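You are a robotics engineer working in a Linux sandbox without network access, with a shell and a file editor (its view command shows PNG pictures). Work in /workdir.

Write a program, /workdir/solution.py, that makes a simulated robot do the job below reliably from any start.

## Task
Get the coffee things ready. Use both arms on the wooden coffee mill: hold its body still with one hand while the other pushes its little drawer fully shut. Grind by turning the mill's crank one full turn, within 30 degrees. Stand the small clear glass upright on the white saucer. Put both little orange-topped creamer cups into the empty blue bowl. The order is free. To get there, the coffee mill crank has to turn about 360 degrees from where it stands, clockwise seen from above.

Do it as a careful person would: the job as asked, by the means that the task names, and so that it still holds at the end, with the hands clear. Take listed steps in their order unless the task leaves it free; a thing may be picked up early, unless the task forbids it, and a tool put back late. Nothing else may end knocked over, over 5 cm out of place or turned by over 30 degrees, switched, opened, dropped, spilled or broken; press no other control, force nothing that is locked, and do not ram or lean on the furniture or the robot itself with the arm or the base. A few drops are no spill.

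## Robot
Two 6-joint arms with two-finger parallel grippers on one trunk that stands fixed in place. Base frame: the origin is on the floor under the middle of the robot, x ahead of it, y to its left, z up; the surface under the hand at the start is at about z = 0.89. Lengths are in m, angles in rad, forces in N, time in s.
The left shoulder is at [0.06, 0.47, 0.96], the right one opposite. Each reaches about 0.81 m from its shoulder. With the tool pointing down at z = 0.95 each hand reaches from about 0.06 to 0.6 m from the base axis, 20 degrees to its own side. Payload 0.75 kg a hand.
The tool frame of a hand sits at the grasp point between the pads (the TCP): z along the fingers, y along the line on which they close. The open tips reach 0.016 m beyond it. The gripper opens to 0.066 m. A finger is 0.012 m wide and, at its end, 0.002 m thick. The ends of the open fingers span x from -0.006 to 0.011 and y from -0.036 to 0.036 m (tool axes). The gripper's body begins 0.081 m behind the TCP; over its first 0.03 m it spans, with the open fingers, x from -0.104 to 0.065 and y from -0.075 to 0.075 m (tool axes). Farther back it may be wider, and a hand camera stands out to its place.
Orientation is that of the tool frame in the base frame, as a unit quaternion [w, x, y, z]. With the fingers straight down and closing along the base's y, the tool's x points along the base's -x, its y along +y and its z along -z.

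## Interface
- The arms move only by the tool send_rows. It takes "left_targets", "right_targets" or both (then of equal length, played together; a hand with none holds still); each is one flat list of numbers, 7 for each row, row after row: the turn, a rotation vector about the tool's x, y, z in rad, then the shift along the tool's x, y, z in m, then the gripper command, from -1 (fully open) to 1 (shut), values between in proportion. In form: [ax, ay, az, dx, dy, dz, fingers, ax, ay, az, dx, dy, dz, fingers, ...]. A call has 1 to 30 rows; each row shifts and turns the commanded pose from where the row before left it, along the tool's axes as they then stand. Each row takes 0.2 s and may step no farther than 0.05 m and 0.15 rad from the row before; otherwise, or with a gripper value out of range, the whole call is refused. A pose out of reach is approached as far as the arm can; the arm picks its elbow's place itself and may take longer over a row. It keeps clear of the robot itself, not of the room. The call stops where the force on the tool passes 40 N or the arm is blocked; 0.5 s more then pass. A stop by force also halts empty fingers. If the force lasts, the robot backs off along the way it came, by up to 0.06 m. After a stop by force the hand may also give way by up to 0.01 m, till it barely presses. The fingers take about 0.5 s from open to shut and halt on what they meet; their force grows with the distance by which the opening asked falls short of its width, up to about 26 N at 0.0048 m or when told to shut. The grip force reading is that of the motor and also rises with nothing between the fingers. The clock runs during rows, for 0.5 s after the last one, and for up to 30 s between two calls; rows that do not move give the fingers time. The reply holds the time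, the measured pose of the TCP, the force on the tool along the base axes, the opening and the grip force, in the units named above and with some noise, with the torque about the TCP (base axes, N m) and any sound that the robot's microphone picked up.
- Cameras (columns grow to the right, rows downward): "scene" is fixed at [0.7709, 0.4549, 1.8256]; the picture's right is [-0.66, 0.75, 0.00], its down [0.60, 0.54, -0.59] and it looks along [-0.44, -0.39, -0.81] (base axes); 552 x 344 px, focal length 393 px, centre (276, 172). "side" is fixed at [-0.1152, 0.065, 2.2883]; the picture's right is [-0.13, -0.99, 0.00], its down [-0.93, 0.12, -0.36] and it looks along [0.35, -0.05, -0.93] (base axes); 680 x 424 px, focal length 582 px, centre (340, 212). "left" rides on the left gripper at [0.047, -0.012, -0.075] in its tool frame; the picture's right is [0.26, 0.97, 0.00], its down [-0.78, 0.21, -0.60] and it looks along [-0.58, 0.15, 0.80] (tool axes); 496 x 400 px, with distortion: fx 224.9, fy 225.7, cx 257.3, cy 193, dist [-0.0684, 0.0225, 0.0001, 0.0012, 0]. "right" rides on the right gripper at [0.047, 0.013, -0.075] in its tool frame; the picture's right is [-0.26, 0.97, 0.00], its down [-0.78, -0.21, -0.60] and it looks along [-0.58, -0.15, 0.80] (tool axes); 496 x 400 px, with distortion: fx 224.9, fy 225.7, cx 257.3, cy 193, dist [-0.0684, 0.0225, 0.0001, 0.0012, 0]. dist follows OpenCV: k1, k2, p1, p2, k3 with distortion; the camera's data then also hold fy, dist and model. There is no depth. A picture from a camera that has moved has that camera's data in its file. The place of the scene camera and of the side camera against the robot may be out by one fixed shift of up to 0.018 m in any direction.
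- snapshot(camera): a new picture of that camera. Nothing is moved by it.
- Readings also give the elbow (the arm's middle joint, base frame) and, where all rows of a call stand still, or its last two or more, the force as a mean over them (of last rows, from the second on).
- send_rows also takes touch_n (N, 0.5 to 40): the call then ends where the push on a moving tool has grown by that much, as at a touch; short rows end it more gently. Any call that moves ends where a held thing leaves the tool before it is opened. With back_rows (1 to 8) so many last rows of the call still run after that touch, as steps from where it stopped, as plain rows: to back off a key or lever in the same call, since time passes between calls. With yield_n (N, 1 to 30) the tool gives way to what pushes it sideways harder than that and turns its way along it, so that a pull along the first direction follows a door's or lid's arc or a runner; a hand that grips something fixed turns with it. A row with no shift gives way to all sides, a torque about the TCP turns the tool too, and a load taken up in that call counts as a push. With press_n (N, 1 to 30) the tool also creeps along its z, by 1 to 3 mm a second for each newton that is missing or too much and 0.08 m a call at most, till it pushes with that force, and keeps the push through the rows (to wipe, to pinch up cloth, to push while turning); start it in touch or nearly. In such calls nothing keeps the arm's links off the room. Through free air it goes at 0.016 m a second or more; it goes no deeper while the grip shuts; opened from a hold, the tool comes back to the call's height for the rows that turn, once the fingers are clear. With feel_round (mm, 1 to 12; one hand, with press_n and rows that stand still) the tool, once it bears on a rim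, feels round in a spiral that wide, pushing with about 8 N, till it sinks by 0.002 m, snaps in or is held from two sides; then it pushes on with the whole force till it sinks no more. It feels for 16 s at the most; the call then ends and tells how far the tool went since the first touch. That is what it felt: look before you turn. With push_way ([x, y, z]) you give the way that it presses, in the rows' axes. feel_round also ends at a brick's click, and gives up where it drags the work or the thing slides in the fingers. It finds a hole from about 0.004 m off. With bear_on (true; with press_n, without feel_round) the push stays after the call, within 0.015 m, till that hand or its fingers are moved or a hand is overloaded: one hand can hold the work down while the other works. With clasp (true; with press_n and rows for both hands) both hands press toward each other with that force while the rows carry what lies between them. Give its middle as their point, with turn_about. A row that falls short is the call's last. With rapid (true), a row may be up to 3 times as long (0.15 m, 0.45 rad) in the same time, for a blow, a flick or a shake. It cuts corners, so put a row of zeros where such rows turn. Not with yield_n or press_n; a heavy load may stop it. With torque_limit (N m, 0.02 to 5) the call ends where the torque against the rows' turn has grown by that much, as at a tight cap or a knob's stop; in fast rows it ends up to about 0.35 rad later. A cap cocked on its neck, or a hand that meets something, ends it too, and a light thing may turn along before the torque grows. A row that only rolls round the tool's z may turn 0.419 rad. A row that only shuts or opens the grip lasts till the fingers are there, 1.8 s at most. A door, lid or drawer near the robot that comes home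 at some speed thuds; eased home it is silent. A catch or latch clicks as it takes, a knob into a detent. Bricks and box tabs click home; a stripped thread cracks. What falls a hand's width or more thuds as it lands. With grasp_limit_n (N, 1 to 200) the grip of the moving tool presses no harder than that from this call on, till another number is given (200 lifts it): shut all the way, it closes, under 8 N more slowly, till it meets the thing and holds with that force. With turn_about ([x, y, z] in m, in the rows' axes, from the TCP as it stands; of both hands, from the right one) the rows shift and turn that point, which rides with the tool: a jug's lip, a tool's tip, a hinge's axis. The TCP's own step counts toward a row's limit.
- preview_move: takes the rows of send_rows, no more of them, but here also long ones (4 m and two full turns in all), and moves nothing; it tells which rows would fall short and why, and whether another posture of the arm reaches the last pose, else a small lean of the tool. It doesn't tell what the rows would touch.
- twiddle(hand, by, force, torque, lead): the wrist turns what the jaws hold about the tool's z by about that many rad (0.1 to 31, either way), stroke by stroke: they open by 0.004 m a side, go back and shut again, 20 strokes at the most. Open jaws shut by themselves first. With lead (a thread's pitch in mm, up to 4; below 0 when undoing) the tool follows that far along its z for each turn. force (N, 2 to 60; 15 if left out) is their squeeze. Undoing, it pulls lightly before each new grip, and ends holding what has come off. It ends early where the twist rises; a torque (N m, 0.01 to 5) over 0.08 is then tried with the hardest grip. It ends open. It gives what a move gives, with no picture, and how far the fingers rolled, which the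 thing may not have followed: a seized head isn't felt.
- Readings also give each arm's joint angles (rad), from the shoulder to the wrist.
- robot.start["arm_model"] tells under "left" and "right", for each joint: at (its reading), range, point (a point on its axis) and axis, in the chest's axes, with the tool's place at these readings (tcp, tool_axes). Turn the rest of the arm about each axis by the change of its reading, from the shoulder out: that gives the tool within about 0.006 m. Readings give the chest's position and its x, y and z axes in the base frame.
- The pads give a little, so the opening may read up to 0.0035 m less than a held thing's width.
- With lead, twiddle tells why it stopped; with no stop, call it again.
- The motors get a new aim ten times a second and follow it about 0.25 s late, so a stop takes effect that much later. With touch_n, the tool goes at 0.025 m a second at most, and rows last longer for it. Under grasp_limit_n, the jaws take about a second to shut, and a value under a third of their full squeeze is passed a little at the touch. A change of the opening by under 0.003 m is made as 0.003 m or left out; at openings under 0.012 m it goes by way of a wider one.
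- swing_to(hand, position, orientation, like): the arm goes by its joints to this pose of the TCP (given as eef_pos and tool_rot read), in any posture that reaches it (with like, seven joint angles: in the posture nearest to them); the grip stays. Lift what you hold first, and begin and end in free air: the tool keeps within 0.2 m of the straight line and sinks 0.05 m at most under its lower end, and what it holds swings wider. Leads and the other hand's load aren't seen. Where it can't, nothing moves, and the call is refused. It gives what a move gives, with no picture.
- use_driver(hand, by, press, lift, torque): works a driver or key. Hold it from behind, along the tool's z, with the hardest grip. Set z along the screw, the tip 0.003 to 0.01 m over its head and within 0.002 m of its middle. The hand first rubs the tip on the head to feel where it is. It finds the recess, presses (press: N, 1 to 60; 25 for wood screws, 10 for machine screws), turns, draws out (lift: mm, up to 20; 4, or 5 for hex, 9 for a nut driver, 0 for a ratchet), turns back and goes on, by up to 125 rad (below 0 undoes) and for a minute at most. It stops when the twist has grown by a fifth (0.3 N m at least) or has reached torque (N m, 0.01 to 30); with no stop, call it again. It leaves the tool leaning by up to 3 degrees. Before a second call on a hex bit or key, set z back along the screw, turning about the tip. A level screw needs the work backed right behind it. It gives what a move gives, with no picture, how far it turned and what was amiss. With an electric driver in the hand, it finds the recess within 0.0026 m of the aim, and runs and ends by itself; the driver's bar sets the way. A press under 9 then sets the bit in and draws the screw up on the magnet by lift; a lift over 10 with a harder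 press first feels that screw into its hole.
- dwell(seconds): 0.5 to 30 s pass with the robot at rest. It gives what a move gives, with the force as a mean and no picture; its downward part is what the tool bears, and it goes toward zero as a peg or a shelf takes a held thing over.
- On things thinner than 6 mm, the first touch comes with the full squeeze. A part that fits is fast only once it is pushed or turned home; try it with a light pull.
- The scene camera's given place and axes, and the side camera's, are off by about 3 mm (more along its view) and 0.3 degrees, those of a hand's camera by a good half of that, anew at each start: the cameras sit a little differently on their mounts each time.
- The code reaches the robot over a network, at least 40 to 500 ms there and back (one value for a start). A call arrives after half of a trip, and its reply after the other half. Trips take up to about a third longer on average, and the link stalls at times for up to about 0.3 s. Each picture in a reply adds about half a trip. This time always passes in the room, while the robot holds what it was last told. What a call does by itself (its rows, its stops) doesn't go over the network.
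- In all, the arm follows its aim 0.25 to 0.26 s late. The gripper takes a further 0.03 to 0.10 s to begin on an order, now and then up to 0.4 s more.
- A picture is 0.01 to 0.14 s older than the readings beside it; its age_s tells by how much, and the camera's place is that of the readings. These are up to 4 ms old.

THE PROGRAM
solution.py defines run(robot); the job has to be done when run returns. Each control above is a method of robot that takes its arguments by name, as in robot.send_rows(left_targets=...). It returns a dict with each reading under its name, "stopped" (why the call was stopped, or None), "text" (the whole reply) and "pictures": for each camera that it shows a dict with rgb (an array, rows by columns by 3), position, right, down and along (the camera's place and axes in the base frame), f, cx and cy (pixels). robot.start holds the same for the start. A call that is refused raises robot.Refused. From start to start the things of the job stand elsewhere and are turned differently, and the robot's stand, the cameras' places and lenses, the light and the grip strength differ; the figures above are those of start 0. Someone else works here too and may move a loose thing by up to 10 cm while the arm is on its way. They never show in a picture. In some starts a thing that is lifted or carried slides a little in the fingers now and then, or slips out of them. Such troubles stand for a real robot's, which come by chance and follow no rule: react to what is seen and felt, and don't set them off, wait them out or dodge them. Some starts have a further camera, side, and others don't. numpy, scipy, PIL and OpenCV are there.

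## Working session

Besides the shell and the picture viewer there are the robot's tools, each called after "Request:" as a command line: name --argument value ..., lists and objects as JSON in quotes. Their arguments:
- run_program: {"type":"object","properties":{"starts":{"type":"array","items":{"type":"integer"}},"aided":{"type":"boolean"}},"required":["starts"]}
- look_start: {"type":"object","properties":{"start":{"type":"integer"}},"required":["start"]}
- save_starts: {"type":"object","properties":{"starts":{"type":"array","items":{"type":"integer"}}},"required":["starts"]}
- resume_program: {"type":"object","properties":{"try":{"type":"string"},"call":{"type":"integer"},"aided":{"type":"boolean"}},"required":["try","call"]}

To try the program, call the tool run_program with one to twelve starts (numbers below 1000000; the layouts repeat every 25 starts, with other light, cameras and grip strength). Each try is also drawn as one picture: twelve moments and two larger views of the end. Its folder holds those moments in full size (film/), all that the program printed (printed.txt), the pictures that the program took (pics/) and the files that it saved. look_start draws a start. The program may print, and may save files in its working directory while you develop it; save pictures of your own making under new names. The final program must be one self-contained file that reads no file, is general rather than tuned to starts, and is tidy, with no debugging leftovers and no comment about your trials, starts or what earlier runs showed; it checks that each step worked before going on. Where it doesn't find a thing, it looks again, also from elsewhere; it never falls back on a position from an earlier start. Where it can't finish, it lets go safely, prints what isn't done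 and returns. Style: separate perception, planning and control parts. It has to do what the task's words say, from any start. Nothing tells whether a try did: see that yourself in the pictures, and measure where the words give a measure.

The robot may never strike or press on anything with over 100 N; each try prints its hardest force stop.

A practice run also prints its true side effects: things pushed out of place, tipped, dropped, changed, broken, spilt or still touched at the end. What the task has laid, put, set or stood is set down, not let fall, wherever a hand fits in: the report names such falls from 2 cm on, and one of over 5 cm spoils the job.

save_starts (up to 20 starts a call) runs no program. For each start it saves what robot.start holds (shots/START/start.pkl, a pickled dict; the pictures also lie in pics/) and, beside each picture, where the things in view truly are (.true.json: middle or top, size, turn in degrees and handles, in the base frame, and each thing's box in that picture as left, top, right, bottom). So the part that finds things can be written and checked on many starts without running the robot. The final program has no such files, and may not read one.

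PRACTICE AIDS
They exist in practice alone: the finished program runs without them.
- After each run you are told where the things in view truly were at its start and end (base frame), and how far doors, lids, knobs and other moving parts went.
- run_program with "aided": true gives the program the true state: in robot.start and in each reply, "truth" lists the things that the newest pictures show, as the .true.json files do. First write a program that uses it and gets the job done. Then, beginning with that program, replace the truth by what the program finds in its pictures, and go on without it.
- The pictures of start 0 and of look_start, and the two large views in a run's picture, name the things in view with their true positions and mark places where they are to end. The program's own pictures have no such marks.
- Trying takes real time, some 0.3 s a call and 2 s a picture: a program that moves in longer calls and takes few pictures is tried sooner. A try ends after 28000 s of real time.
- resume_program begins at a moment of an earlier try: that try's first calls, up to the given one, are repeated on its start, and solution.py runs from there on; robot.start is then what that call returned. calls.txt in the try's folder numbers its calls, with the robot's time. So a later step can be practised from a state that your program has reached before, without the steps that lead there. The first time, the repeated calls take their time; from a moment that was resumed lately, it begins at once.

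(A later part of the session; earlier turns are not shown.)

```bash
cd /workdir && cat src/a_head.py src/b_shapes.py src/c_view.py src/d_match.py
```

```text
"""Get the coffee things ready: creamer cups into the bowl, the mill's drawer shut
and its crank turned once, the glass onto the saucer.

The file has four parts: perception (where things are), planning (which poses the
hands take), control (moving the arms) and the steps of the job.
Lengths are in m, angles in rad, all in the robot's base frame unless stated.
"""
from dataclasses import dataclass, replace
from functools import cached_property, lru_cache, partial
from itertools import product

import cv2
import numpy as np
from scipy.spatial.transform import Rotation

UP = np.array([0.0, 0.0, 1.0])
TABLE_Z = 0.89


def heading(angle):
    """The level unit vector at this angle from the base's x axis."""
    return np.array([np.cos(angle), np.sin(angle), 0.0])


def turn(rotvec):
    return cv2.Rodrigues(np.asarray(rotvec, float))[0]


def wrap(angle):
    return (angle + np.pi) % (2 * np.pi) - np.pi


def level_distance(a, b):
    return float(np.hypot(a[0] - b[0], a[1] - b[1]))


# ======================================================================================
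# Perception: the shapes of the things
# ======================================================================================

CUP_HEIGHT, CUP_RADIUS, CUP_FOOT_RADIUS, LID_RADIUS = 0.042, 0.026, 0.017, 0.0245
GLASS_HEIGHT, GLASS_RADIUS, GLASS_FOOT_RADIUS = 0.09, 0.03, 0.025
SAUCER_HEIGHT, SAUCER_RADIUS, SAUCER_FLOOR = 0.023, 0.07, 0.007
BOWL_HEIGHT, BOWL_RADIUS = 0.059, 0.072
BOWL_INSIDE = np.array([(0.0315, 0.006), (0.047, 0.028), (0.065, BOWL_HEIGHT)])  # radius and height of its wall

# The mill in its own frame: x the way the drawer comes out, z up from the table.
MILL_TOP = 0.094
DRAWER_FRONT, DRAWER_MIDDLE = 0.059, 0.041
POST_X, POST_RADIUS = -0.061, 0.005
CRANK_RADIUS, KNOB_WAIST = 0.075, 0.228
KNOB_PROFILE = ((0.0053, 0.2), (0.0128, KNOB_WAIST), (0.0084, 0.2415))


@dataclass(frozen=True)
class Place:
    """Where a thing is. Only the mill has a drawer (how far out) and a crank (its heading)."""
    foot: np.ndarray
    yaw: float = 0.0
    drawer: float = 0.0
    crank: float = 0.0

    def point(self, x, y, z):
        return self.foot + turn(UP * self.yaw) @ [x, y, z]

    def knob(self):
        return self.foot + CRANK_RADIUS * heading(self.crank) + KNOB_WAIST * UP


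def lathe(profile, sides=32):
    """Corners of a convex solid that is round about z; the profile holds (radius, z) pairs."""
    a = np.arange(sides) * 2 * np.pi / sides
    return np.vstack([np.column_stack([r * np.cos(a), r * np.sin(a), np.full(sides, z)])
                      for r, z in profile])


def block(xs, ys, zs):
    return np.array([[x, y, z] for x in xs for y in ys for z in zs], float)


def along_x(corners, height):
    """A shape that was made about z, laid along x at this height."""
    return corners[:, [2, 0, 1]] + height * UP


def plate(half_width, bottom, top):
    return block((-half_width, half_width), (-half_width, half_width), (bottom, top))


def drawer_knob_parts(place):
    front = DRAWER_FRONT + place.drawer
    return [along_x(lathe(((0.011, front + 0.02), (0.0077, front + 0.026)), 16), DRAWER_MIDDLE)]


def post_parts(place):
    return [lathe(((POST_RADIUS, MILL_TOP), (POST_RADIUS, 0.163)), 12) + [POST_X, 0, 0]]


def mill_parts(place):
    front = DRAWER_FRONT + place.drawer
    drawer = np.vstack([block((0, front - 0.006), (-0.0476, 0.0476), (0.0166, 0.066)),
                        block((0, front), (-0.0416, 0.0416), (0.0166, 0.066))])
    hopper = lathe(((0.0282, MILL_TOP), (0.0494, 0.1456)))
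    bridge = along_x(lathe(((POST_RADIUS, POST_X + 0.01), (POST_RADIUS, -0.005)), 12), 0.1734)
    return [plate(0.07, 0, 0.0104), plate(0.06, 0.0104, 0.075), plate(0.066, 0.075, MILL_TOP),
            drawer, hopper, bridge, *drawer_knob_parts(place), *post_parts(place)]


def knob_parts(place):
    return [lathe(KNOB_PROFILE, 16) + CRANK_RADIUS * heading(place.crank - place.yaw)]


def finger_parts(opening):
    """The two fingers in the tool's frame."""
    corners = ((0.0065, 0, 0.016), (0.0065, 0.002, 0.016), (0.019, 0, -0.066),
               (0.019, 0.034, -0.066), (0.016, 0.034, -0.036))
    return [np.array([(sx * x, sy * (opening / 2 + y), z) for x, y, z in corners for sx in (-1, 1)])
            for sy in (-1, 1)]


@dataclass(frozen=True)
class Outline:
    """The common outline of some convex parts, and the material that fills it."""
    parts: object
    material: str
    margin: float


@dataclass(frozen=True)
class Kind:
    """A kind of round thing: its outlines, its size, how many of it there are, and the share of
    its outlines that a close look has to show."""
    name: str
    model: tuple
    foot_radius: float
    radius: float
    height: float
    count: int = 1
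    support: float = 0.6

    def hull(self, foot):
        return foot + lathe(((self.foot_radius, 0), (self.radius, self.height)), 12)


def round_outline(material, margin, *profile):
    corners = lathe(profile, 64 if profile[0][0] > 0.05 else 32)
    return Outline(lambda place: [corners], material, margin)


LID = (LID_RADIUS, CUP_HEIGHT)
GLASS_OUTSIDE = ((GLASS_FOOT_RADIUS, 0), (GLASS_RADIUS, GLASS_HEIGHT))
GLASS_INSIDE = ((0.0215, 0.0085), (0.0265, GLASS_HEIGHT))

CUP = Kind("creamer cup", (round_outline("lid", 0.005, LID),), CUP_FOOT_RADIUS, CUP_RADIUS, CUP_HEIGHT, 2, 0.92)
BOWL = Kind("blue bowl", (round_outline("blue", 0.008, (BOWL_RADIUS, BOWL_HEIGHT)),), 0.03, BOWL_RADIUS, BOWL_HEIGHT)
SAUCER = Kind("saucer", (round_outline("white", 0.008, (SAUCER_RADIUS, SAUCER_HEIGHT)),),
              0.04, SAUCER_RADIUS, SAUCER_HEIGHT)
GLASS = Kind("glass", (round_outline("glass", 0.003, *GLASS_OUTSIDE), round_outline("glass", 0.003, *GLASS_INSIDE),
                       round_outline("glass floor", 0.003, (0.021, 0.0085))),
             GLASS_FOOT_RADIUS, GLASS_RADIUS, GLASS_HEIGHT)
CUP_FROM_LOW_DOWN = replace(CUP, support=0.65, model=(
    round_outline("shiny lid", 0.002, LID),
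    round_outline("anything", 0.002, LID),
    round_outline("anything", 0.002, (CUP_FOOT_RADIUS, 0), (CUP_RADIUS - 0.0005, CUP_HEIGHT))))
GLASS_ON_SAUCER = replace(GLASS, model=(round_outline("glass on white", 0.003, *GLASS_OUTSIDE), GLASS.model[0]))
MILL = (Outline(mill_parts, "wood", 0.005),)
MILL_FROM_FRONT = (Outline(drawer_knob_parts, "brass", 0.003),) + MILL
MILL_FROM_BEHIND = MILL + (Outline(post_parts, "anything", 0.002),)
KNOB = (Outline(knob_parts, "knob", 0.003),)
# ======================================================================================
# Perception: pictures
# ======================================================================================

def ramp(value, low, high):
    """0 at low, 1 at high, whichever of the two is the greater."""
    return np.clip((value - low) / (high - low), 0, 1)


def table_grid(xs, ys, step):
    x, y = np.meshgrid(np.arange(xs[0], xs[1], step), np.arange(ys[0], ys[1], step), indexing="ij")
    return np.column_stack([x.ravel(), y.ravel(), np.full(x.size, TABLE_Z)])


class View:
    """A picture with its camera. Colours are taken relative to the table's, which takes out
    the light and the camera's cast. `tcp` is given for a camera that rides on a hand."""

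    def __init__(self, picture, tcp=None, hidden=(), known_table=None):
        self.rgb = np.asarray(picture["rgb"], np.float32) + 4
        self.position = np.asarray(picture["position"], float)
        u, _, vt = np.linalg.svd(np.column_stack([picture["right"], picture["down"], picture["along"]]))
        self.axes = u @ vt
        self.focal = np.array([picture["f"], picture.get("fy", picture["f"])])
        self.centre = np.array([picture["cx"], picture["cy"]])
        self.dist = np.asarray(picture.get("dist", np.zeros(5)), float)
        self.tcp = tcp
        self.clear = np.ones(self.rgb.shape[:2], np.float32)
        for corners in hidden:
            self.hide(corners)
        self.table = self._table_colour(known_table)
        self._maps = {}

    def project(self, points):
        """Pixels of the points; those behind or far beside the camera land outside the picture."""
        local = (points - self.position) @ self.axes
        depth = np.maximum(local[..., 2], 1e-3)
        x, y = np.clip(local[..., 0] / depth, -3, 3), np.clip(local[..., 1] / depth, -3, 3)
        if self.dist.any():
            k1, k2, p1, p2, k3 = self.dist
            r = x * x + y * y
            gain = 1 + r * (k1 + r * (k2 + r * k3))
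            x, y = (x * gain + 2 * p1 * x * y + p2 * (r + 2 * x * x),
                    y * gain + p1 * (r + 2 * y * y) + 2 * p2 * x * y)
        return np.stack([x, y], -1) * self.focal + self.centre

    @staticmethod
    def sample(image, pixels):
        """The image at these pixels (rows by columns by 2); 0 outside it."""
        return cv2.remap(image, pixels.astype(np.float32), None, cv2.INTER_LINEAR)

    def hide(self, corners, margin=4):
        """Leave out the pixels that this convex solid covers."""
        self.clear *= 1 - self.covered(corners, margin)

    def covered(self, corners, margin):
        """A map that is 1 on and about the pixels that this convex solid covers."""
        mask = np.zeros_like(self.clear)
        share = np.linspace(0, 1, 9)[:, None, None, None]
        points = (corners[:, None] * share + corners[None] * (1 - share)).reshape(-1, 3)
        local = (points - self.position) @ self.axes
        points = points[np.hypot(local[:, 0], local[:, 1]) < 2.2 * local[:, 2]]
        if len(points) > 2:
            hull = cv2.convexHull(self.project(points).round().astype(np.int32))
            cv2.fillConvexPoly(mask, hull, 1)
            cv2.polylines(mask, [hull], True, 1, 2 * margin)
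        return mask

    def _table_colour(self, known):
        spots = table_grid((0.28, 0.8), (-0.55, 0.4), 0.01)
        if self.tcp is not None:
            spots = spots[np.linalg.norm(spots - self.position, axis=1) < 0.45]
        if len(spots):
            pixels = self.project(spots)[None]
            colours = self.sample(self.rgb, pixels)[0][self.sample(self.clear, pixels)[0] > 0.99]
            red, green, blue = colours.T
            colours = colours[(green > 70) & (red > green) & (red < 1.45 * green)
                              & (blue < 0.88 * red) & (blue > 0.4 * red)]
            if len(colours) > (0 if known is None else 150):
                return np.median(colours, axis=0)
        return np.array([206, 185, 145], np.float32) if known is None else known

    def material(self, name):
        """Two maps of a material: how like it each pixel is, and a sharp one that drops at its edge."""
        if name not in self._maps:
            shade = cv2.GaussianBlur(self.rgb, (0, 0), 0.7) / self.table
            self._maps[name] = tuple(np.ascontiguousarray(m, np.float32) for m in material_maps(name, shade))
        return self._maps[name]


def material_maps(name, shade):
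    red, green, blue = shade.transpose(2, 0, 1)
    light, redness, blueness = np.log(green), np.log(red / green), np.log(blue / green)
    cool = blueness - redness
    dull = ramp(blueness, -0.8, -0.62)  # brass and fruit are of a purer orange than the lids
    if name == "lid":
        return ramp(redness, 0.1, 0.2) * ramp(blueness, -0.18, -0.32) * dull, -blue
    if name == "shiny lid":  # seen from low down it mirrors the room, and goes pale
        return np.ones_like(cool), np.minimum(redness, 0.25)
    if name == "anything":
        return np.ones_like(cool), np.dstack([light, 1.5 * cool, 2 * redness])
    if name == "cup on blue":  # its white side counts too, but its lid for more
        return 0.7 * ramp(cool, 0.55, 0.4) + 0.3 * ramp(cool, 0.05, -0.08), -cool
    if name == "blue":
        return ramp(cool, 0.3, 0.55) * ramp(light, 0.15, 0.0) * ramp(light, -1.5, -1.1), blue - red
    if name == "white":
        return ramp(cool, 0.12, 0.24) * ramp(cool, 0.7, 0.55) * ramp(light, -0.15, 0.0), blue
    if name == "wood":
        return ramp(np.log(blue), -0.4, -0.7) * ramp(cool, -0.02, -0.15), 0.5 * np.minimum(redness, 0.3) - (green + blue) / 2
    if name == "brass":
        return ramp(-redness - blueness, 0.1, 0.3), np.clip(-redness - blueness, -0.1, 0.4)
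    if name == "knob":
        tint = np.minimum(redness, redness + blueness + 0.15)
        return ramp(tint, 0.05, 0.16) * ramp(light, -0.05, -0.3), np.clip(tint, -0.1, 0.25) - 0.3 * np.maximum(green, 0.5)
    if name == "glass on white":
        return ramp(cool, 0.1, 0.2) * ramp(light, -0.5, -0.3), -light
    # The planks are bluer where they are lighter; glass dims them without making them browner.
    on_table = ramp(light, -0.75, -0.55) * ramp(np.abs(redness), 0.22, 0.14) * ramp(np.abs(blueness), 0.32, 0.22)
    if name == "glass":
        return on_table, 0.7 * cool - light
    return on_table, cool
# ======================================================================================
# Perception: matching shapes to pictures
# ======================================================================================

# Materials that show only by the step at their edge, with the step that counts in full.
FAINT = {"anything": 0.25, "shiny lid": 0.07, "glass": 0.07, "glass floor": 0.06, "glass on white": 0.05}


def drop_between(inner, outer):
    """How far a sharp map falls, or, if it has several channels, how far it changes in any way."""
    return inner - outer if inner.ndim == 2 else np.linalg.norm(inner - outer, axis=2)


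def outline_corners(outline, place):
    rotation = turn(UP * place.yaw)
    return [part @ rotation.T + place.foot for part in outline.parts(place)]


def trace(view, parts, spacing):
    """Points round the common outline of convex parts, some pixels apart. Each is given as two
    corners (indices into the stacked parts) and the share of the way from the one to the other."""
    local = (np.vstack(parts) - view.position) @ view.axes
    depth = np.maximum(local[:, 2], 0.01)
    flat = (local[:, :2] / depth[:, None] * view.focal).astype(np.float32)
    starts = np.cumsum([0] + [len(part) for part in parts])
    hulls = [cv2.convexHull(flat[a:b], returnPoints=False).ravel() + a for a, b in zip(starts, starts[1:])]
    first, second, shares = [], [], []
    for hull in hulls:
        after = np.roll(hull, -1)
        lengths = np.linalg.norm(flat[after] - flat[hull], axis=1)
        ends = np.concatenate([[0], np.cumsum(lengths)])
        steps = np.arange(spacing / 2, ends[-1], spacing)
        edge = np.searchsorted(ends, steps) - 1
        a, b, share = hull[edge], after[edge], (steps - ends[edge]) / lengths[edge]
        spots = flat[a] + (flat[b] - flat[a]) * share[:, None]
        free = np.ones(len(steps), bool)
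        for other in hulls:
            if other is not hull:
                way = flat[np.roll(other, -1)] - flat[other]
                outward = way[:, ::-1] * [1, -1] / (np.linalg.norm(way, axis=1)[:, None] + 1e-9)
                free &= ((spots[:, None] - flat[other]) * outward).sum(-1).max(1) > -0.2
        share = share * depth[a] / (share * depth[a] + (1 - share) * depth[b])
        first.append(a[free]), second.append(b[free]), shares.append(share[free])
    return np.concatenate(first), np.concatenate(second), np.concatenate(shares)[:, None]


def pixels_per_metre(view, point):
    return view.focal[0] / max((point - view.position) @ view.axes[:, 2], 0.03)


def outline_pixels(view, corners, traced, shifts=0.0):
    """Pixels and outward normals of traced points."""
    first, second, share = traced
    way = corners[second] - corners[first]
    points = corners[first] + way * share + shifts
    pixels = view.project(points)
    tangent = view.project(points + way * 0.01) - pixels
    return pixels, tangent[..., ::-1] * [1, -1] / (np.linalg.norm(tangent, axis=-1, keepdims=True) + 1e-9)


def outline_scores(view, outline, place, shifts):
    """For each shift of the place: how well the picture shows the outline (up to 1), and how
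    much of it is in sight."""
    parts = outline_corners(outline, place)
    corners = np.vstack(parts)
    scale = pixels_per_metre(view, corners.mean(0))
    traced = trace(view, parts, max(1.5, np.ptp(corners, axis=0).max() * scale / 16))
    if not len(traced[0]):
        return np.zeros(len(shifts)), np.zeros(len(shifts))
    pixels, normals = outline_pixels(view, corners, traced, shifts[:, None])
    step = normals * max(1.5, outline.margin * scale)
    inner, outer = pixels - step, pixels + step
    in_sight = view.sample(view.clear, inner) * view.sample(view.clear, outer)
    likeness, sharp = view.material(outline.material)
    if outline.material in FAINT:
        in_sight *= view.sample(likeness, inner) * view.sample(likeness, outer)
        drop = drop_between(view.sample(sharp, inner), view.sample(sharp, outer)) / FAINT[outline.material]
        evidence = np.clip(drop, -1, 1)
    else:
        evidence = view.sample(likeness, inner) * (1 - view.sample(likeness, outer))
    seen = in_sight.mean(1)
    return (evidence * in_sight).mean(1) / np.maximum(seen, 0.7), seen


def scan(view, model, place, feet):
    """How well the picture shows the model with its foot at each of these points."""
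    scores = np.zeros(len(feet))
    tile = 0.08 if view.tcp is None else 0.025
    tiles = np.unique(np.floor(feet[:, :2] / tile), axis=0, return_inverse=True)[1].ravel()
    for group in np.split(np.argsort(tiles, kind="stable"), np.cumsum(np.bincount(tiles))[:-1]):
        middle = feet[group].mean(0)
        found = [outline_scores(view, outline, replace(place, foot=middle), feet[group] - middle)[0]
                 for outline in model]
        scores[group] = np.average(found, axis=0, weights=[2] + [1] * (len(found) - 1))
    return scores


def peaks(feet, scores, apart, count):
    """The best points of a scan that lie apart from one another, as (foot, score)."""
    scores, best = scores.copy(), []
    while len(best) < count and scores.max() > 0:
        k = scores.argmax()
        best.append((feet[k], scores[k]))
        scores[np.linalg.norm(feet - feet[k], axis=1) < apart] = 0
    return best


@dataclass(frozen=True)
class Fit:
    """A model fitted to a picture. `skew` is the turn by which the hand really differs from its
    reading, `support` the share of the outline in sight that has an edge, `seen` the share in sight."""
    place: Place
    skew: np.ndarray
    support: float
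    seen: float


def find_edges(view, material, pixels, normals, reach):
    """Along each normal: how far out the material's edge lies, and whether there is one."""
    offsets = np.arange(-reach - 0.75, reach + 0.8, 0.25)
    line = pixels[:, None] + offsets[:, None] * normals[:, None]
    likeness, sharp = view.material(material)
    values = view.sample(sharp, line)
    drop = drop_between(values[:, :-6], values[:, 6:])
    in_sight = view.sample(view.clear, line).min(1) > 0.99
    if material in FAINT:
        ground = view.sample(likeness, line)
        drop *= ground[:, :-6] * ground[:, 6:]
        in_sight &= ground.mean(1) > 0.6
    offsets = offsets[3:-3]
    best = np.argmax(drop * np.exp(-0.5 * (offsets / reach) ** 2), axis=1)
    strong = drop[np.arange(len(best)), best] > 0.2 * FAINT.get(material, 0.25)
    return offsets[best], strong, in_sight


def fit(view, model, place, spread, skew_spread=0.0, reach=0.008):
    """Draws the model's outlines onto the edges of the picture. `spread` tells how far x, y, z,
    yaw, drawer and crank may be from the given place (0: fixed), `reach` how far edges are sought."""
    prior = np.concatenate([place.foot, [place.yaw, place.drawer, place.crank], np.zeros(3)])
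    spreads = np.concatenate([spread, np.full(3, skew_spread)])
    free = np.flatnonzero(spreads)
    pivot = view.position if view.tcp is None else view.tcp

    def parts_at(state, outline):
        rotation = turn(state[6:])
        return [(part - pivot) @ rotation + pivot
                for part in outline_corners(outline, Place(state[:3], *state[3:6]))]

    state = prior.copy()
    scale = pixels_per_metre(view, np.vstack(parts_at(state, model[0])).mean(0))
    widest = float(np.clip(reach * scale, 2, 20))
    blur = max(0.5, 0.0005 * scale)
    support = seen = 0.0
    for search in np.maximum(widest * np.array([1, 1, 0.6, 0.4, 0.25, 0.15, 0.15]), 3 * blur):
        rows, gaps, counts = [], [], np.zeros(2)
        for outline in model:
            parts = parts_at(state, outline)
            traced = trace(view, parts, 2.0 if view.tcp is None else 3.0)
            if not len(traced[0]):
                continue
            pixels, normals = outline_pixels(view, np.vstack(parts), traced)
            gap, strong, in_sight = find_edges(view, outline.material, pixels, normals, search)
            moves = [outline_pixels(view, np.vstack(parts_at(state + 1e-5 * np.eye(9)[k], outline)), traced)[0]
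                     - pixels for k in free]
            use = strong & in_sight
            rows.append((np.array(moves) * normals).sum(-1).T[use] / 1e-5)
            gaps.append(gap[use])
            counts += len(use), in_sight.sum()
        if sum(map(len, gaps)) < 8:
            return Fit(place, np.zeros(3), 0.0, 0.0)
        rows, gaps = np.vstack(rows), np.concatenate(gaps)
        step = np.zeros(len(free))
        for _ in range(4):
            # Neighbouring points err alike, so all of them count as some two dozen good ones.
            weights = 25 / len(gaps) / blur ** 2 / (1 + ((gaps - rows @ step) / max(0.3 * search, blur)) ** 2)
            step = np.linalg.solve(rows.T @ (rows * weights[:, None]) + np.diag(spreads[free] ** -2.0),
                                   rows.T @ (weights * gaps) + (prior - state)[free] / spreads[free] ** 2)
        state[free] += step
        close = np.abs(gaps - rows @ step) < 1.8 * blur
        support, seen = close.sum() / counts[1], counts[1] / counts[0]
    return Fit(Place(state[:3], *state[3:6]), state[6:], float(support), float(seen))
```

```bash
cd /workdir && cat src/e_find.py src/f_plan.py
```

```text
# ======================================================================================
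# Perception: finding the things
# ======================================================================================

WORK_XS, WORK_YS = (0.2, 0.86), (-0.6, 0.55)


def square_about(point, half_width, step, rises=(0,)):
    span = (-half_width, half_width + step / 2)
    return np.vstack([table_grid(span, span, step) + (rise - TABLE_Z) * UP + point for rise in rises])


def wood_blobs(view, count):
    """Feet over which the picture shows dark wood, with none round about."""
    feet = table_grid(WORK_XS, WORK_YS, 0.01)
    inside = lathe(((0.045, 0.01), (0.045, 0.07), (0.02, 0.04)), 8)
    around = lathe(((0.15, 0.04),), 16)
    wood = view.material("wood")[0] * view.clear
    shares = [view.sample(wood, view.project(feet[:, None] + points)).mean(1) for points in (inside, around)]
    return [foot for foot, score in peaks(feet, shares[0] - shares[1], 0.1, count) if score > 0.3]


def match(view, model, place, half_width, step, rises=(0,)):
    """The best shift of a place within a square about it, as (score, place)."""
    feet = square_about(place.foot, half_width, step, rises)
    scores = scan(view, model, place, feet)
    return scores.max(), replace(place, foot=feet[scores.argmax()])


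def best(scored):
    return max(scored, key=lambda entry: entry[0])


def mill_matches(view):
    """The mill fitted to the picture with its drawer out of each side in turn, as (score, place)."""
    def attempt(blob, yaw):
        return match(view, MILL, Place(blob - 0.025 * heading(yaw), wrap(yaw), 0.055), 0.05, 0.005)

    trials = [attempt(blob, yaw) + (blob,)
              for blob in wood_blobs(view, 2) for yaw in np.arange(0, 2 * np.pi, np.pi / 12)]
    if not trials:
        return []
    _, rough, blob = best(trials)
    yaw = fit(view, MILL, rough, [0.02, 0.02, 0.01, 0.2, 0.02, 0], reach=0.012).place.yaw
    fits = [fit(view, MILL, attempt(blob, yaw + k * np.pi / 2)[1], [0.01, 0.01, 0.005, 0.05, 0.005, 0], reach=0.01)
            for k in range(4)]
    return [(found.support * found.seen, found.place) for found in fits]


def find_mill(views):
    """The place of the mill on which the pictures agree best, its crank unknown, or None."""
    matches = [entry for view in views for entry in mill_matches(view)]
    groups = [[(score, other) for score, other in matches
               if level_distance(place.foot, other.foot) < 0.05 and abs(wrap(place.yaw - other.yaw)) < 0.3]
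              for _, place in matches]
    group = max(groups, key=lambda entries: sum(score ** 4 for score, _ in entries), default=[(0, None)])
    score, place = best(group)
    if score < 0.6:
        return None
    foot = np.average([other.foot for _, other in group], axis=0, weights=[s ** 4 for s, _ in group])
    return replace(place, foot=np.append(foot[:2], TABLE_Z), crank=np.nan)


def find_round(views, kind, count, taken):
    """The likeliest feet of a round thing as (foot, score), best first. `taken` holds
    (point, radius) for the spots where it cannot be."""
    step = 0.005
    feet = table_grid(WORK_XS, WORK_YS, step)
    maps = np.array([scan(view, kind.model, Place(feet[0]), feet) for view in views], np.float32)
    for point, radius in taken:
        maps[:, np.linalg.norm(feet[:, :2] - point[:2], axis=1) < radius] = 0
    # The cameras disagree by a centimetre or two, so each one's scores are spread that far.
    disc = cv2.getStructuringElement(cv2.MORPH_ELLIPSE, (9, 9))
    columns = len(np.arange(*WORK_YS, step))
    spread = np.array([cv2.dilate(scores.reshape(-1, columns), disc).ravel() for scores in maps])
    found = []
    for foot, score in peaks(feet, (spread.max(0) + spread.mean(0)) / 2, 0.06, count):
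        near = np.flatnonzero(np.linalg.norm(feet - foot, axis=1) < 0.03)
        tops = maps[:, near].argmax(1)
        found.append((np.average(feet[near[tops]], axis=0, weights=maps[:, near].max(1) ** 4 + 1e-9), score))
    return found


# ======================================================================================
# Perception: close looks with a hand's camera
# ======================================================================================

SKEW_SPREAD = 0.04
ROUND_SPREAD = (0.03, 0.03, 0.006, 0, 0, 0)


def credible(fitted, least_support, least_seen):
    likely = np.linalg.norm(fitted.skew) < 3.1 * SKEW_SPREAD
    return likely and fitted.support > least_support and fitted.seen > least_seen


def locate(view, kind, near, half_width, least_seen=0.5):
    """The feet of the things of this kind within a square about a point, the clearest first."""
    feet = square_about(near, half_width, min(0.004, half_width / 10))
    tops = peaks(feet, scan(view, kind.model, Place(near), feet), 1.4 * kind.radius, kind.count + 1)
    fits = [fit(view, kind.model, Place(foot), ROUND_SPREAD, SKEW_SPREAD) for foot, score in tops if score > 0.6 * least_seen]
    return [fitted.place.foot for fitted in fits if credible(fitted, kind.support, least_seen)][:kind.count]


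def fit_about(view, model, guesses, spread, least_support, least_seen=0.5, skew_spread=SKEW_SPREAD):
    """The place of a thing that is within two or three centimetres of one of these places, or None.
    Other things may line up with it, so a fit counts for less the farther off it ends."""
    rated = [(least_support - 0.1, None)]
    for guess in guesses:
        feet = square_about(guess.foot, 0.027, 0.003, np.linspace(-0.021, 0.021, 7))
        for foot, _ in [(guess.foot, 0)] + peaks(feet, scan(view, model, guess, feet), 0.012, 6):
            fitted = fit(view, model, replace(guess, foot=foot), spread, skew_spread)
            surprise = np.sum(((fitted.place.foot - guess.foot) / 0.02) ** 2) + np.sum((fitted.skew / SKEW_SPREAD) ** 2) / 2
            if credible(fitted, least_support, least_seen):
                rated.append((fitted.support - 0.03 * surprise, fitted.place))
    return best(rated)[1]


def locate_ahead(view, kind, near):
    """The foot of a thing that is expected right before the fingers, or None."""
    found = fit_about(view, kind.model, [Place(near)], ROUND_SPREAD, kind.support)
    return found and found.foot


def locate_in_bowl(view, near, most):
    """Where up to so many cups are from the middle of the bowl, as (how well the picture shows into
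    the bowl, offsets). Whatever in it is of a cup's size and isn't blue is a cup."""
    rim = fit(view, BOWL.model, match(view, BOWL.model, Place(near), 0.04, 0.004)[1], [0.02, 0.02, 0.01, 0, 0, 0])
    bowl = rim.place.foot
    feet = square_about(bowl + 0.01 * UP, 0.045, 0.002)
    feet = feet[np.linalg.norm(feet[:, :2] - bowl[:2], axis=1) < 0.045]
    lids = view.project(feet[:, None] + lathe([(radius, CUP_HEIGHT) for radius in (0.008, 0.017, 0.024)], 12))
    opening = view.covered(bowl + lathe(((BOWL_RADIUS - 0.006, BOWL_HEIGHT),)), 0)
    likeness = view.material("cup on blue")[0] * opening * view.clear
    offsets = []
    for _ in range(most):
        shares = view.sample(likeness, lids).mean(1)
        if shares.max() > 0.45:
            offsets.append(feet[shares.argmax()] - bowl)
            likeness *= 1 - view.covered(CUP.hull(bowl + offsets[-1]), 1)
    sight = view.position - bowl
    return (rim.support > 0.6) * rim.seen ** 4 * sight[2] / np.linalg.norm(sight), offsets


def locate_mill(view, near, drawers):
    """The mill within 0.12 m of a place, with its drawer out by about one of the given lengths, or None."""
    def rough(drawer):
        _, place = match(view, MILL, replace(near, drawer=drawer), 0.12, 0.007)
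        return best(match(view, MILL, replace(place, yaw=near.yaw + swing), 0.012, 0.004)
                    for swing in np.radians([-16, -8, 0, 8, 16]))[1]

    spread = (0.03, 0.03, 0.008, 0.1, 0.01 if len(drawers) > 1 else 0, 0)
    found = fit_about(view, MILL, [near, *map(rough, drawers)], spread, 0.68)
    return found and replace(found, crank=near.crank + found.yaw - near.yaw)


def locate_mill_ahead(view, model, mill):
    """The mill that is expected right before the fingers, or None."""
    return fit_about(view, model, [mill], (0.03, 0.03, 0.008, 0.05, 0, 0), 0.55, least_seen=0.3)


def locate_crank(view, mill):
    """The mill with its crank where the picture shows it, or None."""
    score, rough = best(match(view, KNOB, replace(mill, crank=crank), 0.012, 0.003)
                        for crank in np.radians(np.arange(0, 360, 8)))
    found = fit(view, KNOB, rough, [0.015, 0.015, 0.005, 0, 0, 0])
    return with_knob(mill, found.place.knob()) if score > 0.55 and found.support > 0.6 and found.seen > 0.7 else None


def locate_knob(view, mill):
    """The middle of the crank's knob, from close by, or None."""
    found = fit_about(view, KNOB, [mill], (0.015, 0.015, 0.015, 0, 0, 0), 0.55, skew_spread=0)
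    return found and found.knob()


def with_knob(mill, knob):
    """The mill with its crank pointing at the knob."""
    return replace(mill, crank=np.arctan2(knob[1] - mill.foot[1], knob[0] - mill.foot[0]))
# ======================================================================================
# Planning: poses, reach and room
# ======================================================================================

FULL_OPENING = 0.066
FINGERTIPS = 0.016
ROOM = 0.025  # the gap that plans try to keep between the arm and the things


@dataclass(frozen=True)
class Pose:
    """A pose of the TCP. The fingers close along a level line and point `tilt` away from
    straight down, toward the heading `yaw`."""
    position: np.ndarray
    yaw: float
    tilt: float

    @cached_property
    def axes(self):
        level, down = np.sin(self.tilt), np.cos(self.tilt)
        ahead = heading(self.yaw)
        return np.column_stack([-down * ahead - level * UP, heading(self.yaw + np.pi / 2), level * ahead - down * UP])

    def points(self, local):
        return local @ self.axes.T + self.position

    def shifted(self, shift):
        return replace(self, position=self.position + shift)

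    def backed(self, distance):
        return self.shifted(-distance * self.axes[:, 2])

    def steps_to(self, goal, step, angle):
        """Evenly spaced poses from just after this one up to the goal."""
        way, swing, tip = goal.position - self.position, wrap(goal.yaw - self.yaw), goal.tilt - self.tilt
        count = int(max(np.linalg.norm(way) / step, np.hypot(swing, tip) / angle)) + 1
        return [Pose(self.position + way * share, self.yaw + swing * share, self.tilt + tip * share)
                for share in np.arange(1, count + 1) / count]


def spaced(low, high, spacing):
    return np.linspace(low, high, int((high - low) / spacing) + 2)


def filled(*spans):
    return block(*(spaced(low, high, 0.014) for low, high in spans))


@lru_cache(maxsize=None)
def hand_points(opening, spacing=0.012):
    """Points all over the hand, in the tool's frame: rail, mount, camera and, this far apart, the fingers."""
    parts = [filled((-0.022, 0.022), (-0.075, 0.075), (-0.111, -0.08)),
             filled((-0.104, -0.03), (-0.028, 0.028), (-0.12, -0.078)),
             filled((0.03, 0.065), (-0.024, 0.024), (-0.1, -0.083)),
             filled((0.04, 0.057), (-0.024, 0.024), (-0.075, -0.068))]
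    for z in spaced(-0.075, FINGERTIPS, spacing):
        width = np.interp(z, (-0.066, -0.036, FINGERTIPS), (0.019, 0.016, 0.0065))
        across = opening / 2 + spaced(0, np.interp(z, (-0.036, FINGERTIPS), (0.034, 0.002)), spacing)
        parts.append(block((-width, width), (*across, *-across), (z,)))
    return np.vstack(parts)


@dataclass(frozen=True)
class Solid:
    """An upright obstacle: a rectangle (`half`, turned by `yaw`) grown by a radius that may
    change from its bottom to its top. With no rectangle it is a cylinder or a cone."""
    foot: np.ndarray
    heights: tuple
    radii: tuple = (0.0, 0.0)
    half: tuple = (0.0, 0.0)
    yaw: float = 0.0

    def distances(self, points):
        local = points - self.foot
        cos, sin = np.cos(self.yaw), np.sin(self.yaw)
        x = np.abs(local[:, 0] * cos + local[:, 1] * sin) - self.half[0]
        y = np.abs(local[:, 1] * cos - local[:, 0] * sin) - self.half[1]
        aside = outside_by(x, y) - np.interp(local[:, 2], self.heights, self.radii)
        return outside_by(aside, np.maximum(self.heights[0] - local[:, 2], local[:, 2] - self.heights[1]))


def outside_by(a, b):
    """The signed distance from a corner, given those from its two faces."""
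    return np.hypot(np.maximum(a, 0), np.maximum(b, 0)) + np.minimum(np.maximum(a, b), 0)


@dataclass(frozen=True)
class Basin:
    """The bowl as a hollow obstacle. A hand that reaches into it has to make do with a few
    millimetres of room, so its distances count for more."""
    foot: np.ndarray

    def distances(self, points):
        local = points - self.foot
        radius, height = np.hypot(local[:, 0], local[:, 1]), local[:, 2]
        aside = np.maximum(0.85 * (bowl_width(height) - radius), radius - BOWL_RADIUS)
        return 8 * outside_by(aside, height - BOWL_HEIGHT)


def bowl_width(height):
    """The radius of the bowl's inside at this height."""
    return np.interp(height, *BOWL_INSIDE.T[::-1])


TABLE = Solid(TABLE_Z * UP, (-0.5, -0.01), half=(3, 3))
CLUTTER = replace(TABLE, heights=(-0.5, 0.135))  # where other things of the kitchen may stand


def pillar(kind, foot):
    return Solid(foot, (-0.1, kind.height), (kind.radius, kind.radius))


def mill_solids(mill):
    """The mill without its crank."""
    front = DRAWER_FRONT + mill.drawer
    return [Solid(mill.foot, (-0.1, MILL_TOP), half=(0.066, 0.066), yaw=mill.yaw),
            Solid(mill.point(front / 2, 0, 0), (-0.1, 0.066), half=(front / 2, 0.048), yaw=mill.yaw),
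            Solid(mill.point(front + 0.01, 0, 0), (0.03, 0.052), (0.011, 0.011), (0.005, 0), mill.yaw),
            Solid(mill.foot, (MILL_TOP, 0.146), (0.028, 0.05)),
            Solid(mill.point(POST_X / 2, 0, 0), (0.168, 0.179), (0.005, 0.005), (-POST_X / 2, 0), mill.yaw)]


def crank_solids(mill):
    """The crank's arm and its knob, or all that they sweep while their heading is unknown."""
    if np.isnan(mill.crank):
        return [Solid(mill.foot, (0.18, 0.242), (CRANK_RADIUS + 0.013,) * 2)]
    middle = (mill.foot + mill.knob()) / 2
    return [Solid(np.append(middle[:2], mill.foot[2]), (0.18, 0.2), (0.007, 0.007), (CRANK_RADIUS / 2, 0), mill.crank),
            Solid(mill.knob(), (-0.03, 0.014), (0.013, 0.013))]


class Arm:
    """The build of one arm: what it reaches, and what it comes near."""

    def __init__(self, start, side):
        model = start["arm_model"][side]
        shoulder, elbow, wrist = np.array(model["point"])[[1, 3, 5]]
        self.shoulder = shoulder + start["chest position"]
        self.upper, self.fore = np.linalg.norm(elbow - shoulder), np.linalg.norm(wrist - elbow)
        self.hand = np.linalg.norm(model["tcp"] - wrist)
        self.longest = self.upper + self.fore - 0.01

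    def bearing(self, point):
        return np.arctan2(point[1] - self.shoulder[1], point[0] - self.shoulder[0])

    def to_wrist(self, pose):
        return pose.position - self.hand * pose.axes[:, 2] - self.shoulder

    def wrist_slack(self, pose):
        """By how much the hand may point higher. It has to point lower than the forearm or well to
        its side, for else the wrist passes through straight and winds up against its ends."""
        fore = self.forearm(pose)
        aside = heading(np.arctan2(fore[1], fore[0]) + np.pi / 2)
        return pose.axes[:, 2] @ np.cross(aside, fore) + 0.6 * abs(pose.axes[:, 2] @ aside) - 0.18

    def within_reach(self, pose):
        """The pose, steeper if the wrist needs that, and drawn toward the shoulder if it lies too far out."""
        for _ in range(4):
            wrist = self.to_wrist(pose)
            level = np.hypot(wrist[0], wrist[1])
            excess = level - np.sqrt(max(self.longest ** 2 - wrist[2] ** 2, 0.01))
            if excess > 0:
                pose = pose.shifted(-excess / level * wrist * [1, 1, 0])
            slack = self.wrist_slack(pose)
            if slack > -0.01:
                break
            pose = replace(pose, tilt=pose.tilt + 0.6 * slack)
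        return pose

    def forearm(self, pose):
        """The way from the elbow, which stands up, to the wrist."""
        wrist = self.to_wrist(pose)
        stretch = np.linalg.norm(wrist)
        droop = np.arccos(np.clip((stretch ** 2 + self.fore ** 2 - self.upper ** 2) / (2 * stretch * self.fore), -1, 1))
        slope = np.arcsin(wrist[2] / stretch) - droop
        return np.cos(slope) * heading(np.arctan2(wrist[1], wrist[0])) + np.sin(slope) * UP

    def elbow(self, pose):
        """The elbow's place, from the shoulder."""
        return self.to_wrist(pose) - self.fore * self.forearm(pose)

    def stretch(self, pose):
        return np.linalg.norm(self.to_wrist(pose))

    def strain(self, pose):
        """How awkward a pose is: near full stretch, cramped, or with a straight wrist."""
        wrist = self.to_wrist(pose)
        stretch, level = np.linalg.norm(wrist), np.hypot(wrist[0], wrist[1])
        bend = np.arccos(np.clip(self.forearm(pose) @ pose.axes[:, 2], -1, 1))
        slack = self.wrist_slack(pose)
        if stretch > self.longest or stretch < 0.17 or level < 0.07 or bend > 1.9 or slack < 0:
            return np.inf
        return (0.8 * ramp(stretch, self.longest - 0.035, self.longest) ** 2 + 0.5 * ramp(level, 0.16, 0.07) ** 2
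                + 0.5 * ramp(stretch, 0.23, 0.17) ** 2 + 0.4 * ramp(slack, 0.15, 0.0) ** 2)

    def gaps(self, pose, local_points, solids):
        """For each solid, how near the hand (with its load) and the forearm come to it."""
        wrist = self.shoulder + self.to_wrist(pose)
        links = np.vstack([wrist + np.outer(np.linspace(0, 0.08, 4), pose.axes[:, 2]),
                           wrist - np.outer(np.linspace(0.03, self.fore, 8), self.forearm(pose))])
        points = np.vstack([links, pose.points(local_points)])
        girth = np.where(np.arange(len(points)) < len(links), 0.035, 0)
        return np.array([(solid.distances(points) - girth).min() for solid in solids])

    def cost(self, poses, opening, solids, spacing=0.012):
        """The cost of passing through these poses; infinite if one is out of reach or collides."""
        strain = max(self.strain(pose) for pose in poses)
        if np.isinf(strain):
            return strain
        points = hand_points(opening, spacing)
        return strain + crowding(np.min([self.gaps(pose, points, solids) for pose in poses], axis=0))


def crowding(gaps):
    return np.inf if gaps.min() < -0.004 else float((np.maximum(1 - gaps / ROOM, 0) ** 2).sum())


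def cheapest(options):
    """The best of some (cost, plan) pairs, or (infinity, None)."""
    cost, plan = min(options, key=lambda option: option[0], default=(np.inf, None))
    return cost, plan if np.isfinite(cost) else None


def cheapest_lazily(options, further_cost):
    """Like `cheapest`, with a further cost that is reckoned only for the plans that can still win."""
    least = np.inf, None
    for cost, plan in sorted(options, key=lambda option: option[0]):
        if cost < least[0]:
            least = cheapest([least, (cost + further_cost(plan), plan)])
    return least


def plan_route(arm, start, goal, local_points, solids):
    """Poses that lead from the start to the goal clear of the solids: straight if there is room,
    else higher up or round by the side."""
    way = goal.position - start.position
    aside = heading(np.arctan2(way[1], way[0]) + np.pi / 2)
    ends = [arm.gaps(pose, local_points, solids) for pose in (start, goal)]
    wanted = np.minimum(ROOM, np.minimum(*ends) - 0.002)

    def rated(corners):
        corners = [start] + [arm.within_reach(pose) for pose in corners] + [goal]
        legs = list(zip(corners, corners[1:]))
        passed = [arm.within_reach(pose) for a, b in legs for pose in a.steps_to(b, 0.025, 0.2)]
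        gaps = np.min([arm.gaps(pose, local_points, solids) for pose in passed], axis=0)
        length = sum(np.linalg.norm(b.position - a.position) for a, b in legs)
        return length + 30 * np.maximum(wanted - gaps, 0).sum(), corners[1:]

    straight = rated([])
    if straight[0] <= np.linalg.norm(way) + 1e-6:
        return straight[1]
    options = [straight]
    for rise in (0.0, 0.04, 0.09, 0.16, 0.25):
        height = max(start.position[2], goal.position[2]) + rise
        if rise and height > TABLE_Z + 0.42:
            break
        first, last = (pose.shifted((height - pose.position[2]) * UP) for pose in (start, goal))
        middle = Pose((first.position + last.position) / 2, start.yaw + wrap(goal.yaw - start.yaw) / 2,
                      (start.tilt + goal.tilt) / 2)
        options += [rated([first, middle.shifted(detour * aside), last]) for detour in (0, -0.06, 0.06, -0.13, 0.13)]
    return cheapest(options)[1]


def degrees(first, last, step):
    return np.radians(np.arange(first, last + 1, step))


def plan_look(arm, point, distance, solids, sight, slant):
    """A pose whose camera has the point this far off in the clear part of its picture, as
    (cost, pose). It looks toward the heading `sight` and by `slant` away from straight down,
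    as far as reach and room allow, and stays over whatever else may stand on the table."""
    solids = solids + [CLUTTER]
    inward = np.sign(arm.shoulder[1])
    camera, clear = np.array([0.047, -0.012 * inward, -0.075]), np.array([-0.19, 0.2 * inward, 0.96])

    def rated(yaw, tilt, back):
        axes = Pose(point, yaw, tilt).axes
        ray = axes @ clear
        pose = Pose(point - axes @ camera - (distance + back) * ray, yaw, tilt)
        swing, lean = wrap(np.arctan2(ray[1], ray[0]) - sight), np.arccos(-ray[2]) - slant
        return swing ** 2 + lean ** 2 + 4 * back, pose

    options = product(arm.bearing(point) + degrees(-90, 90, 10), degrees(-10, 70, 10), (0, 0.03, 0.06, 0.1, 0.15))
    return cheapest_lazily([rated(*option) for option in options],
                           lambda pose: arm.cost([pose, pose.shifted(-0.015 * UP)], FULL_OPENING, solids))
```

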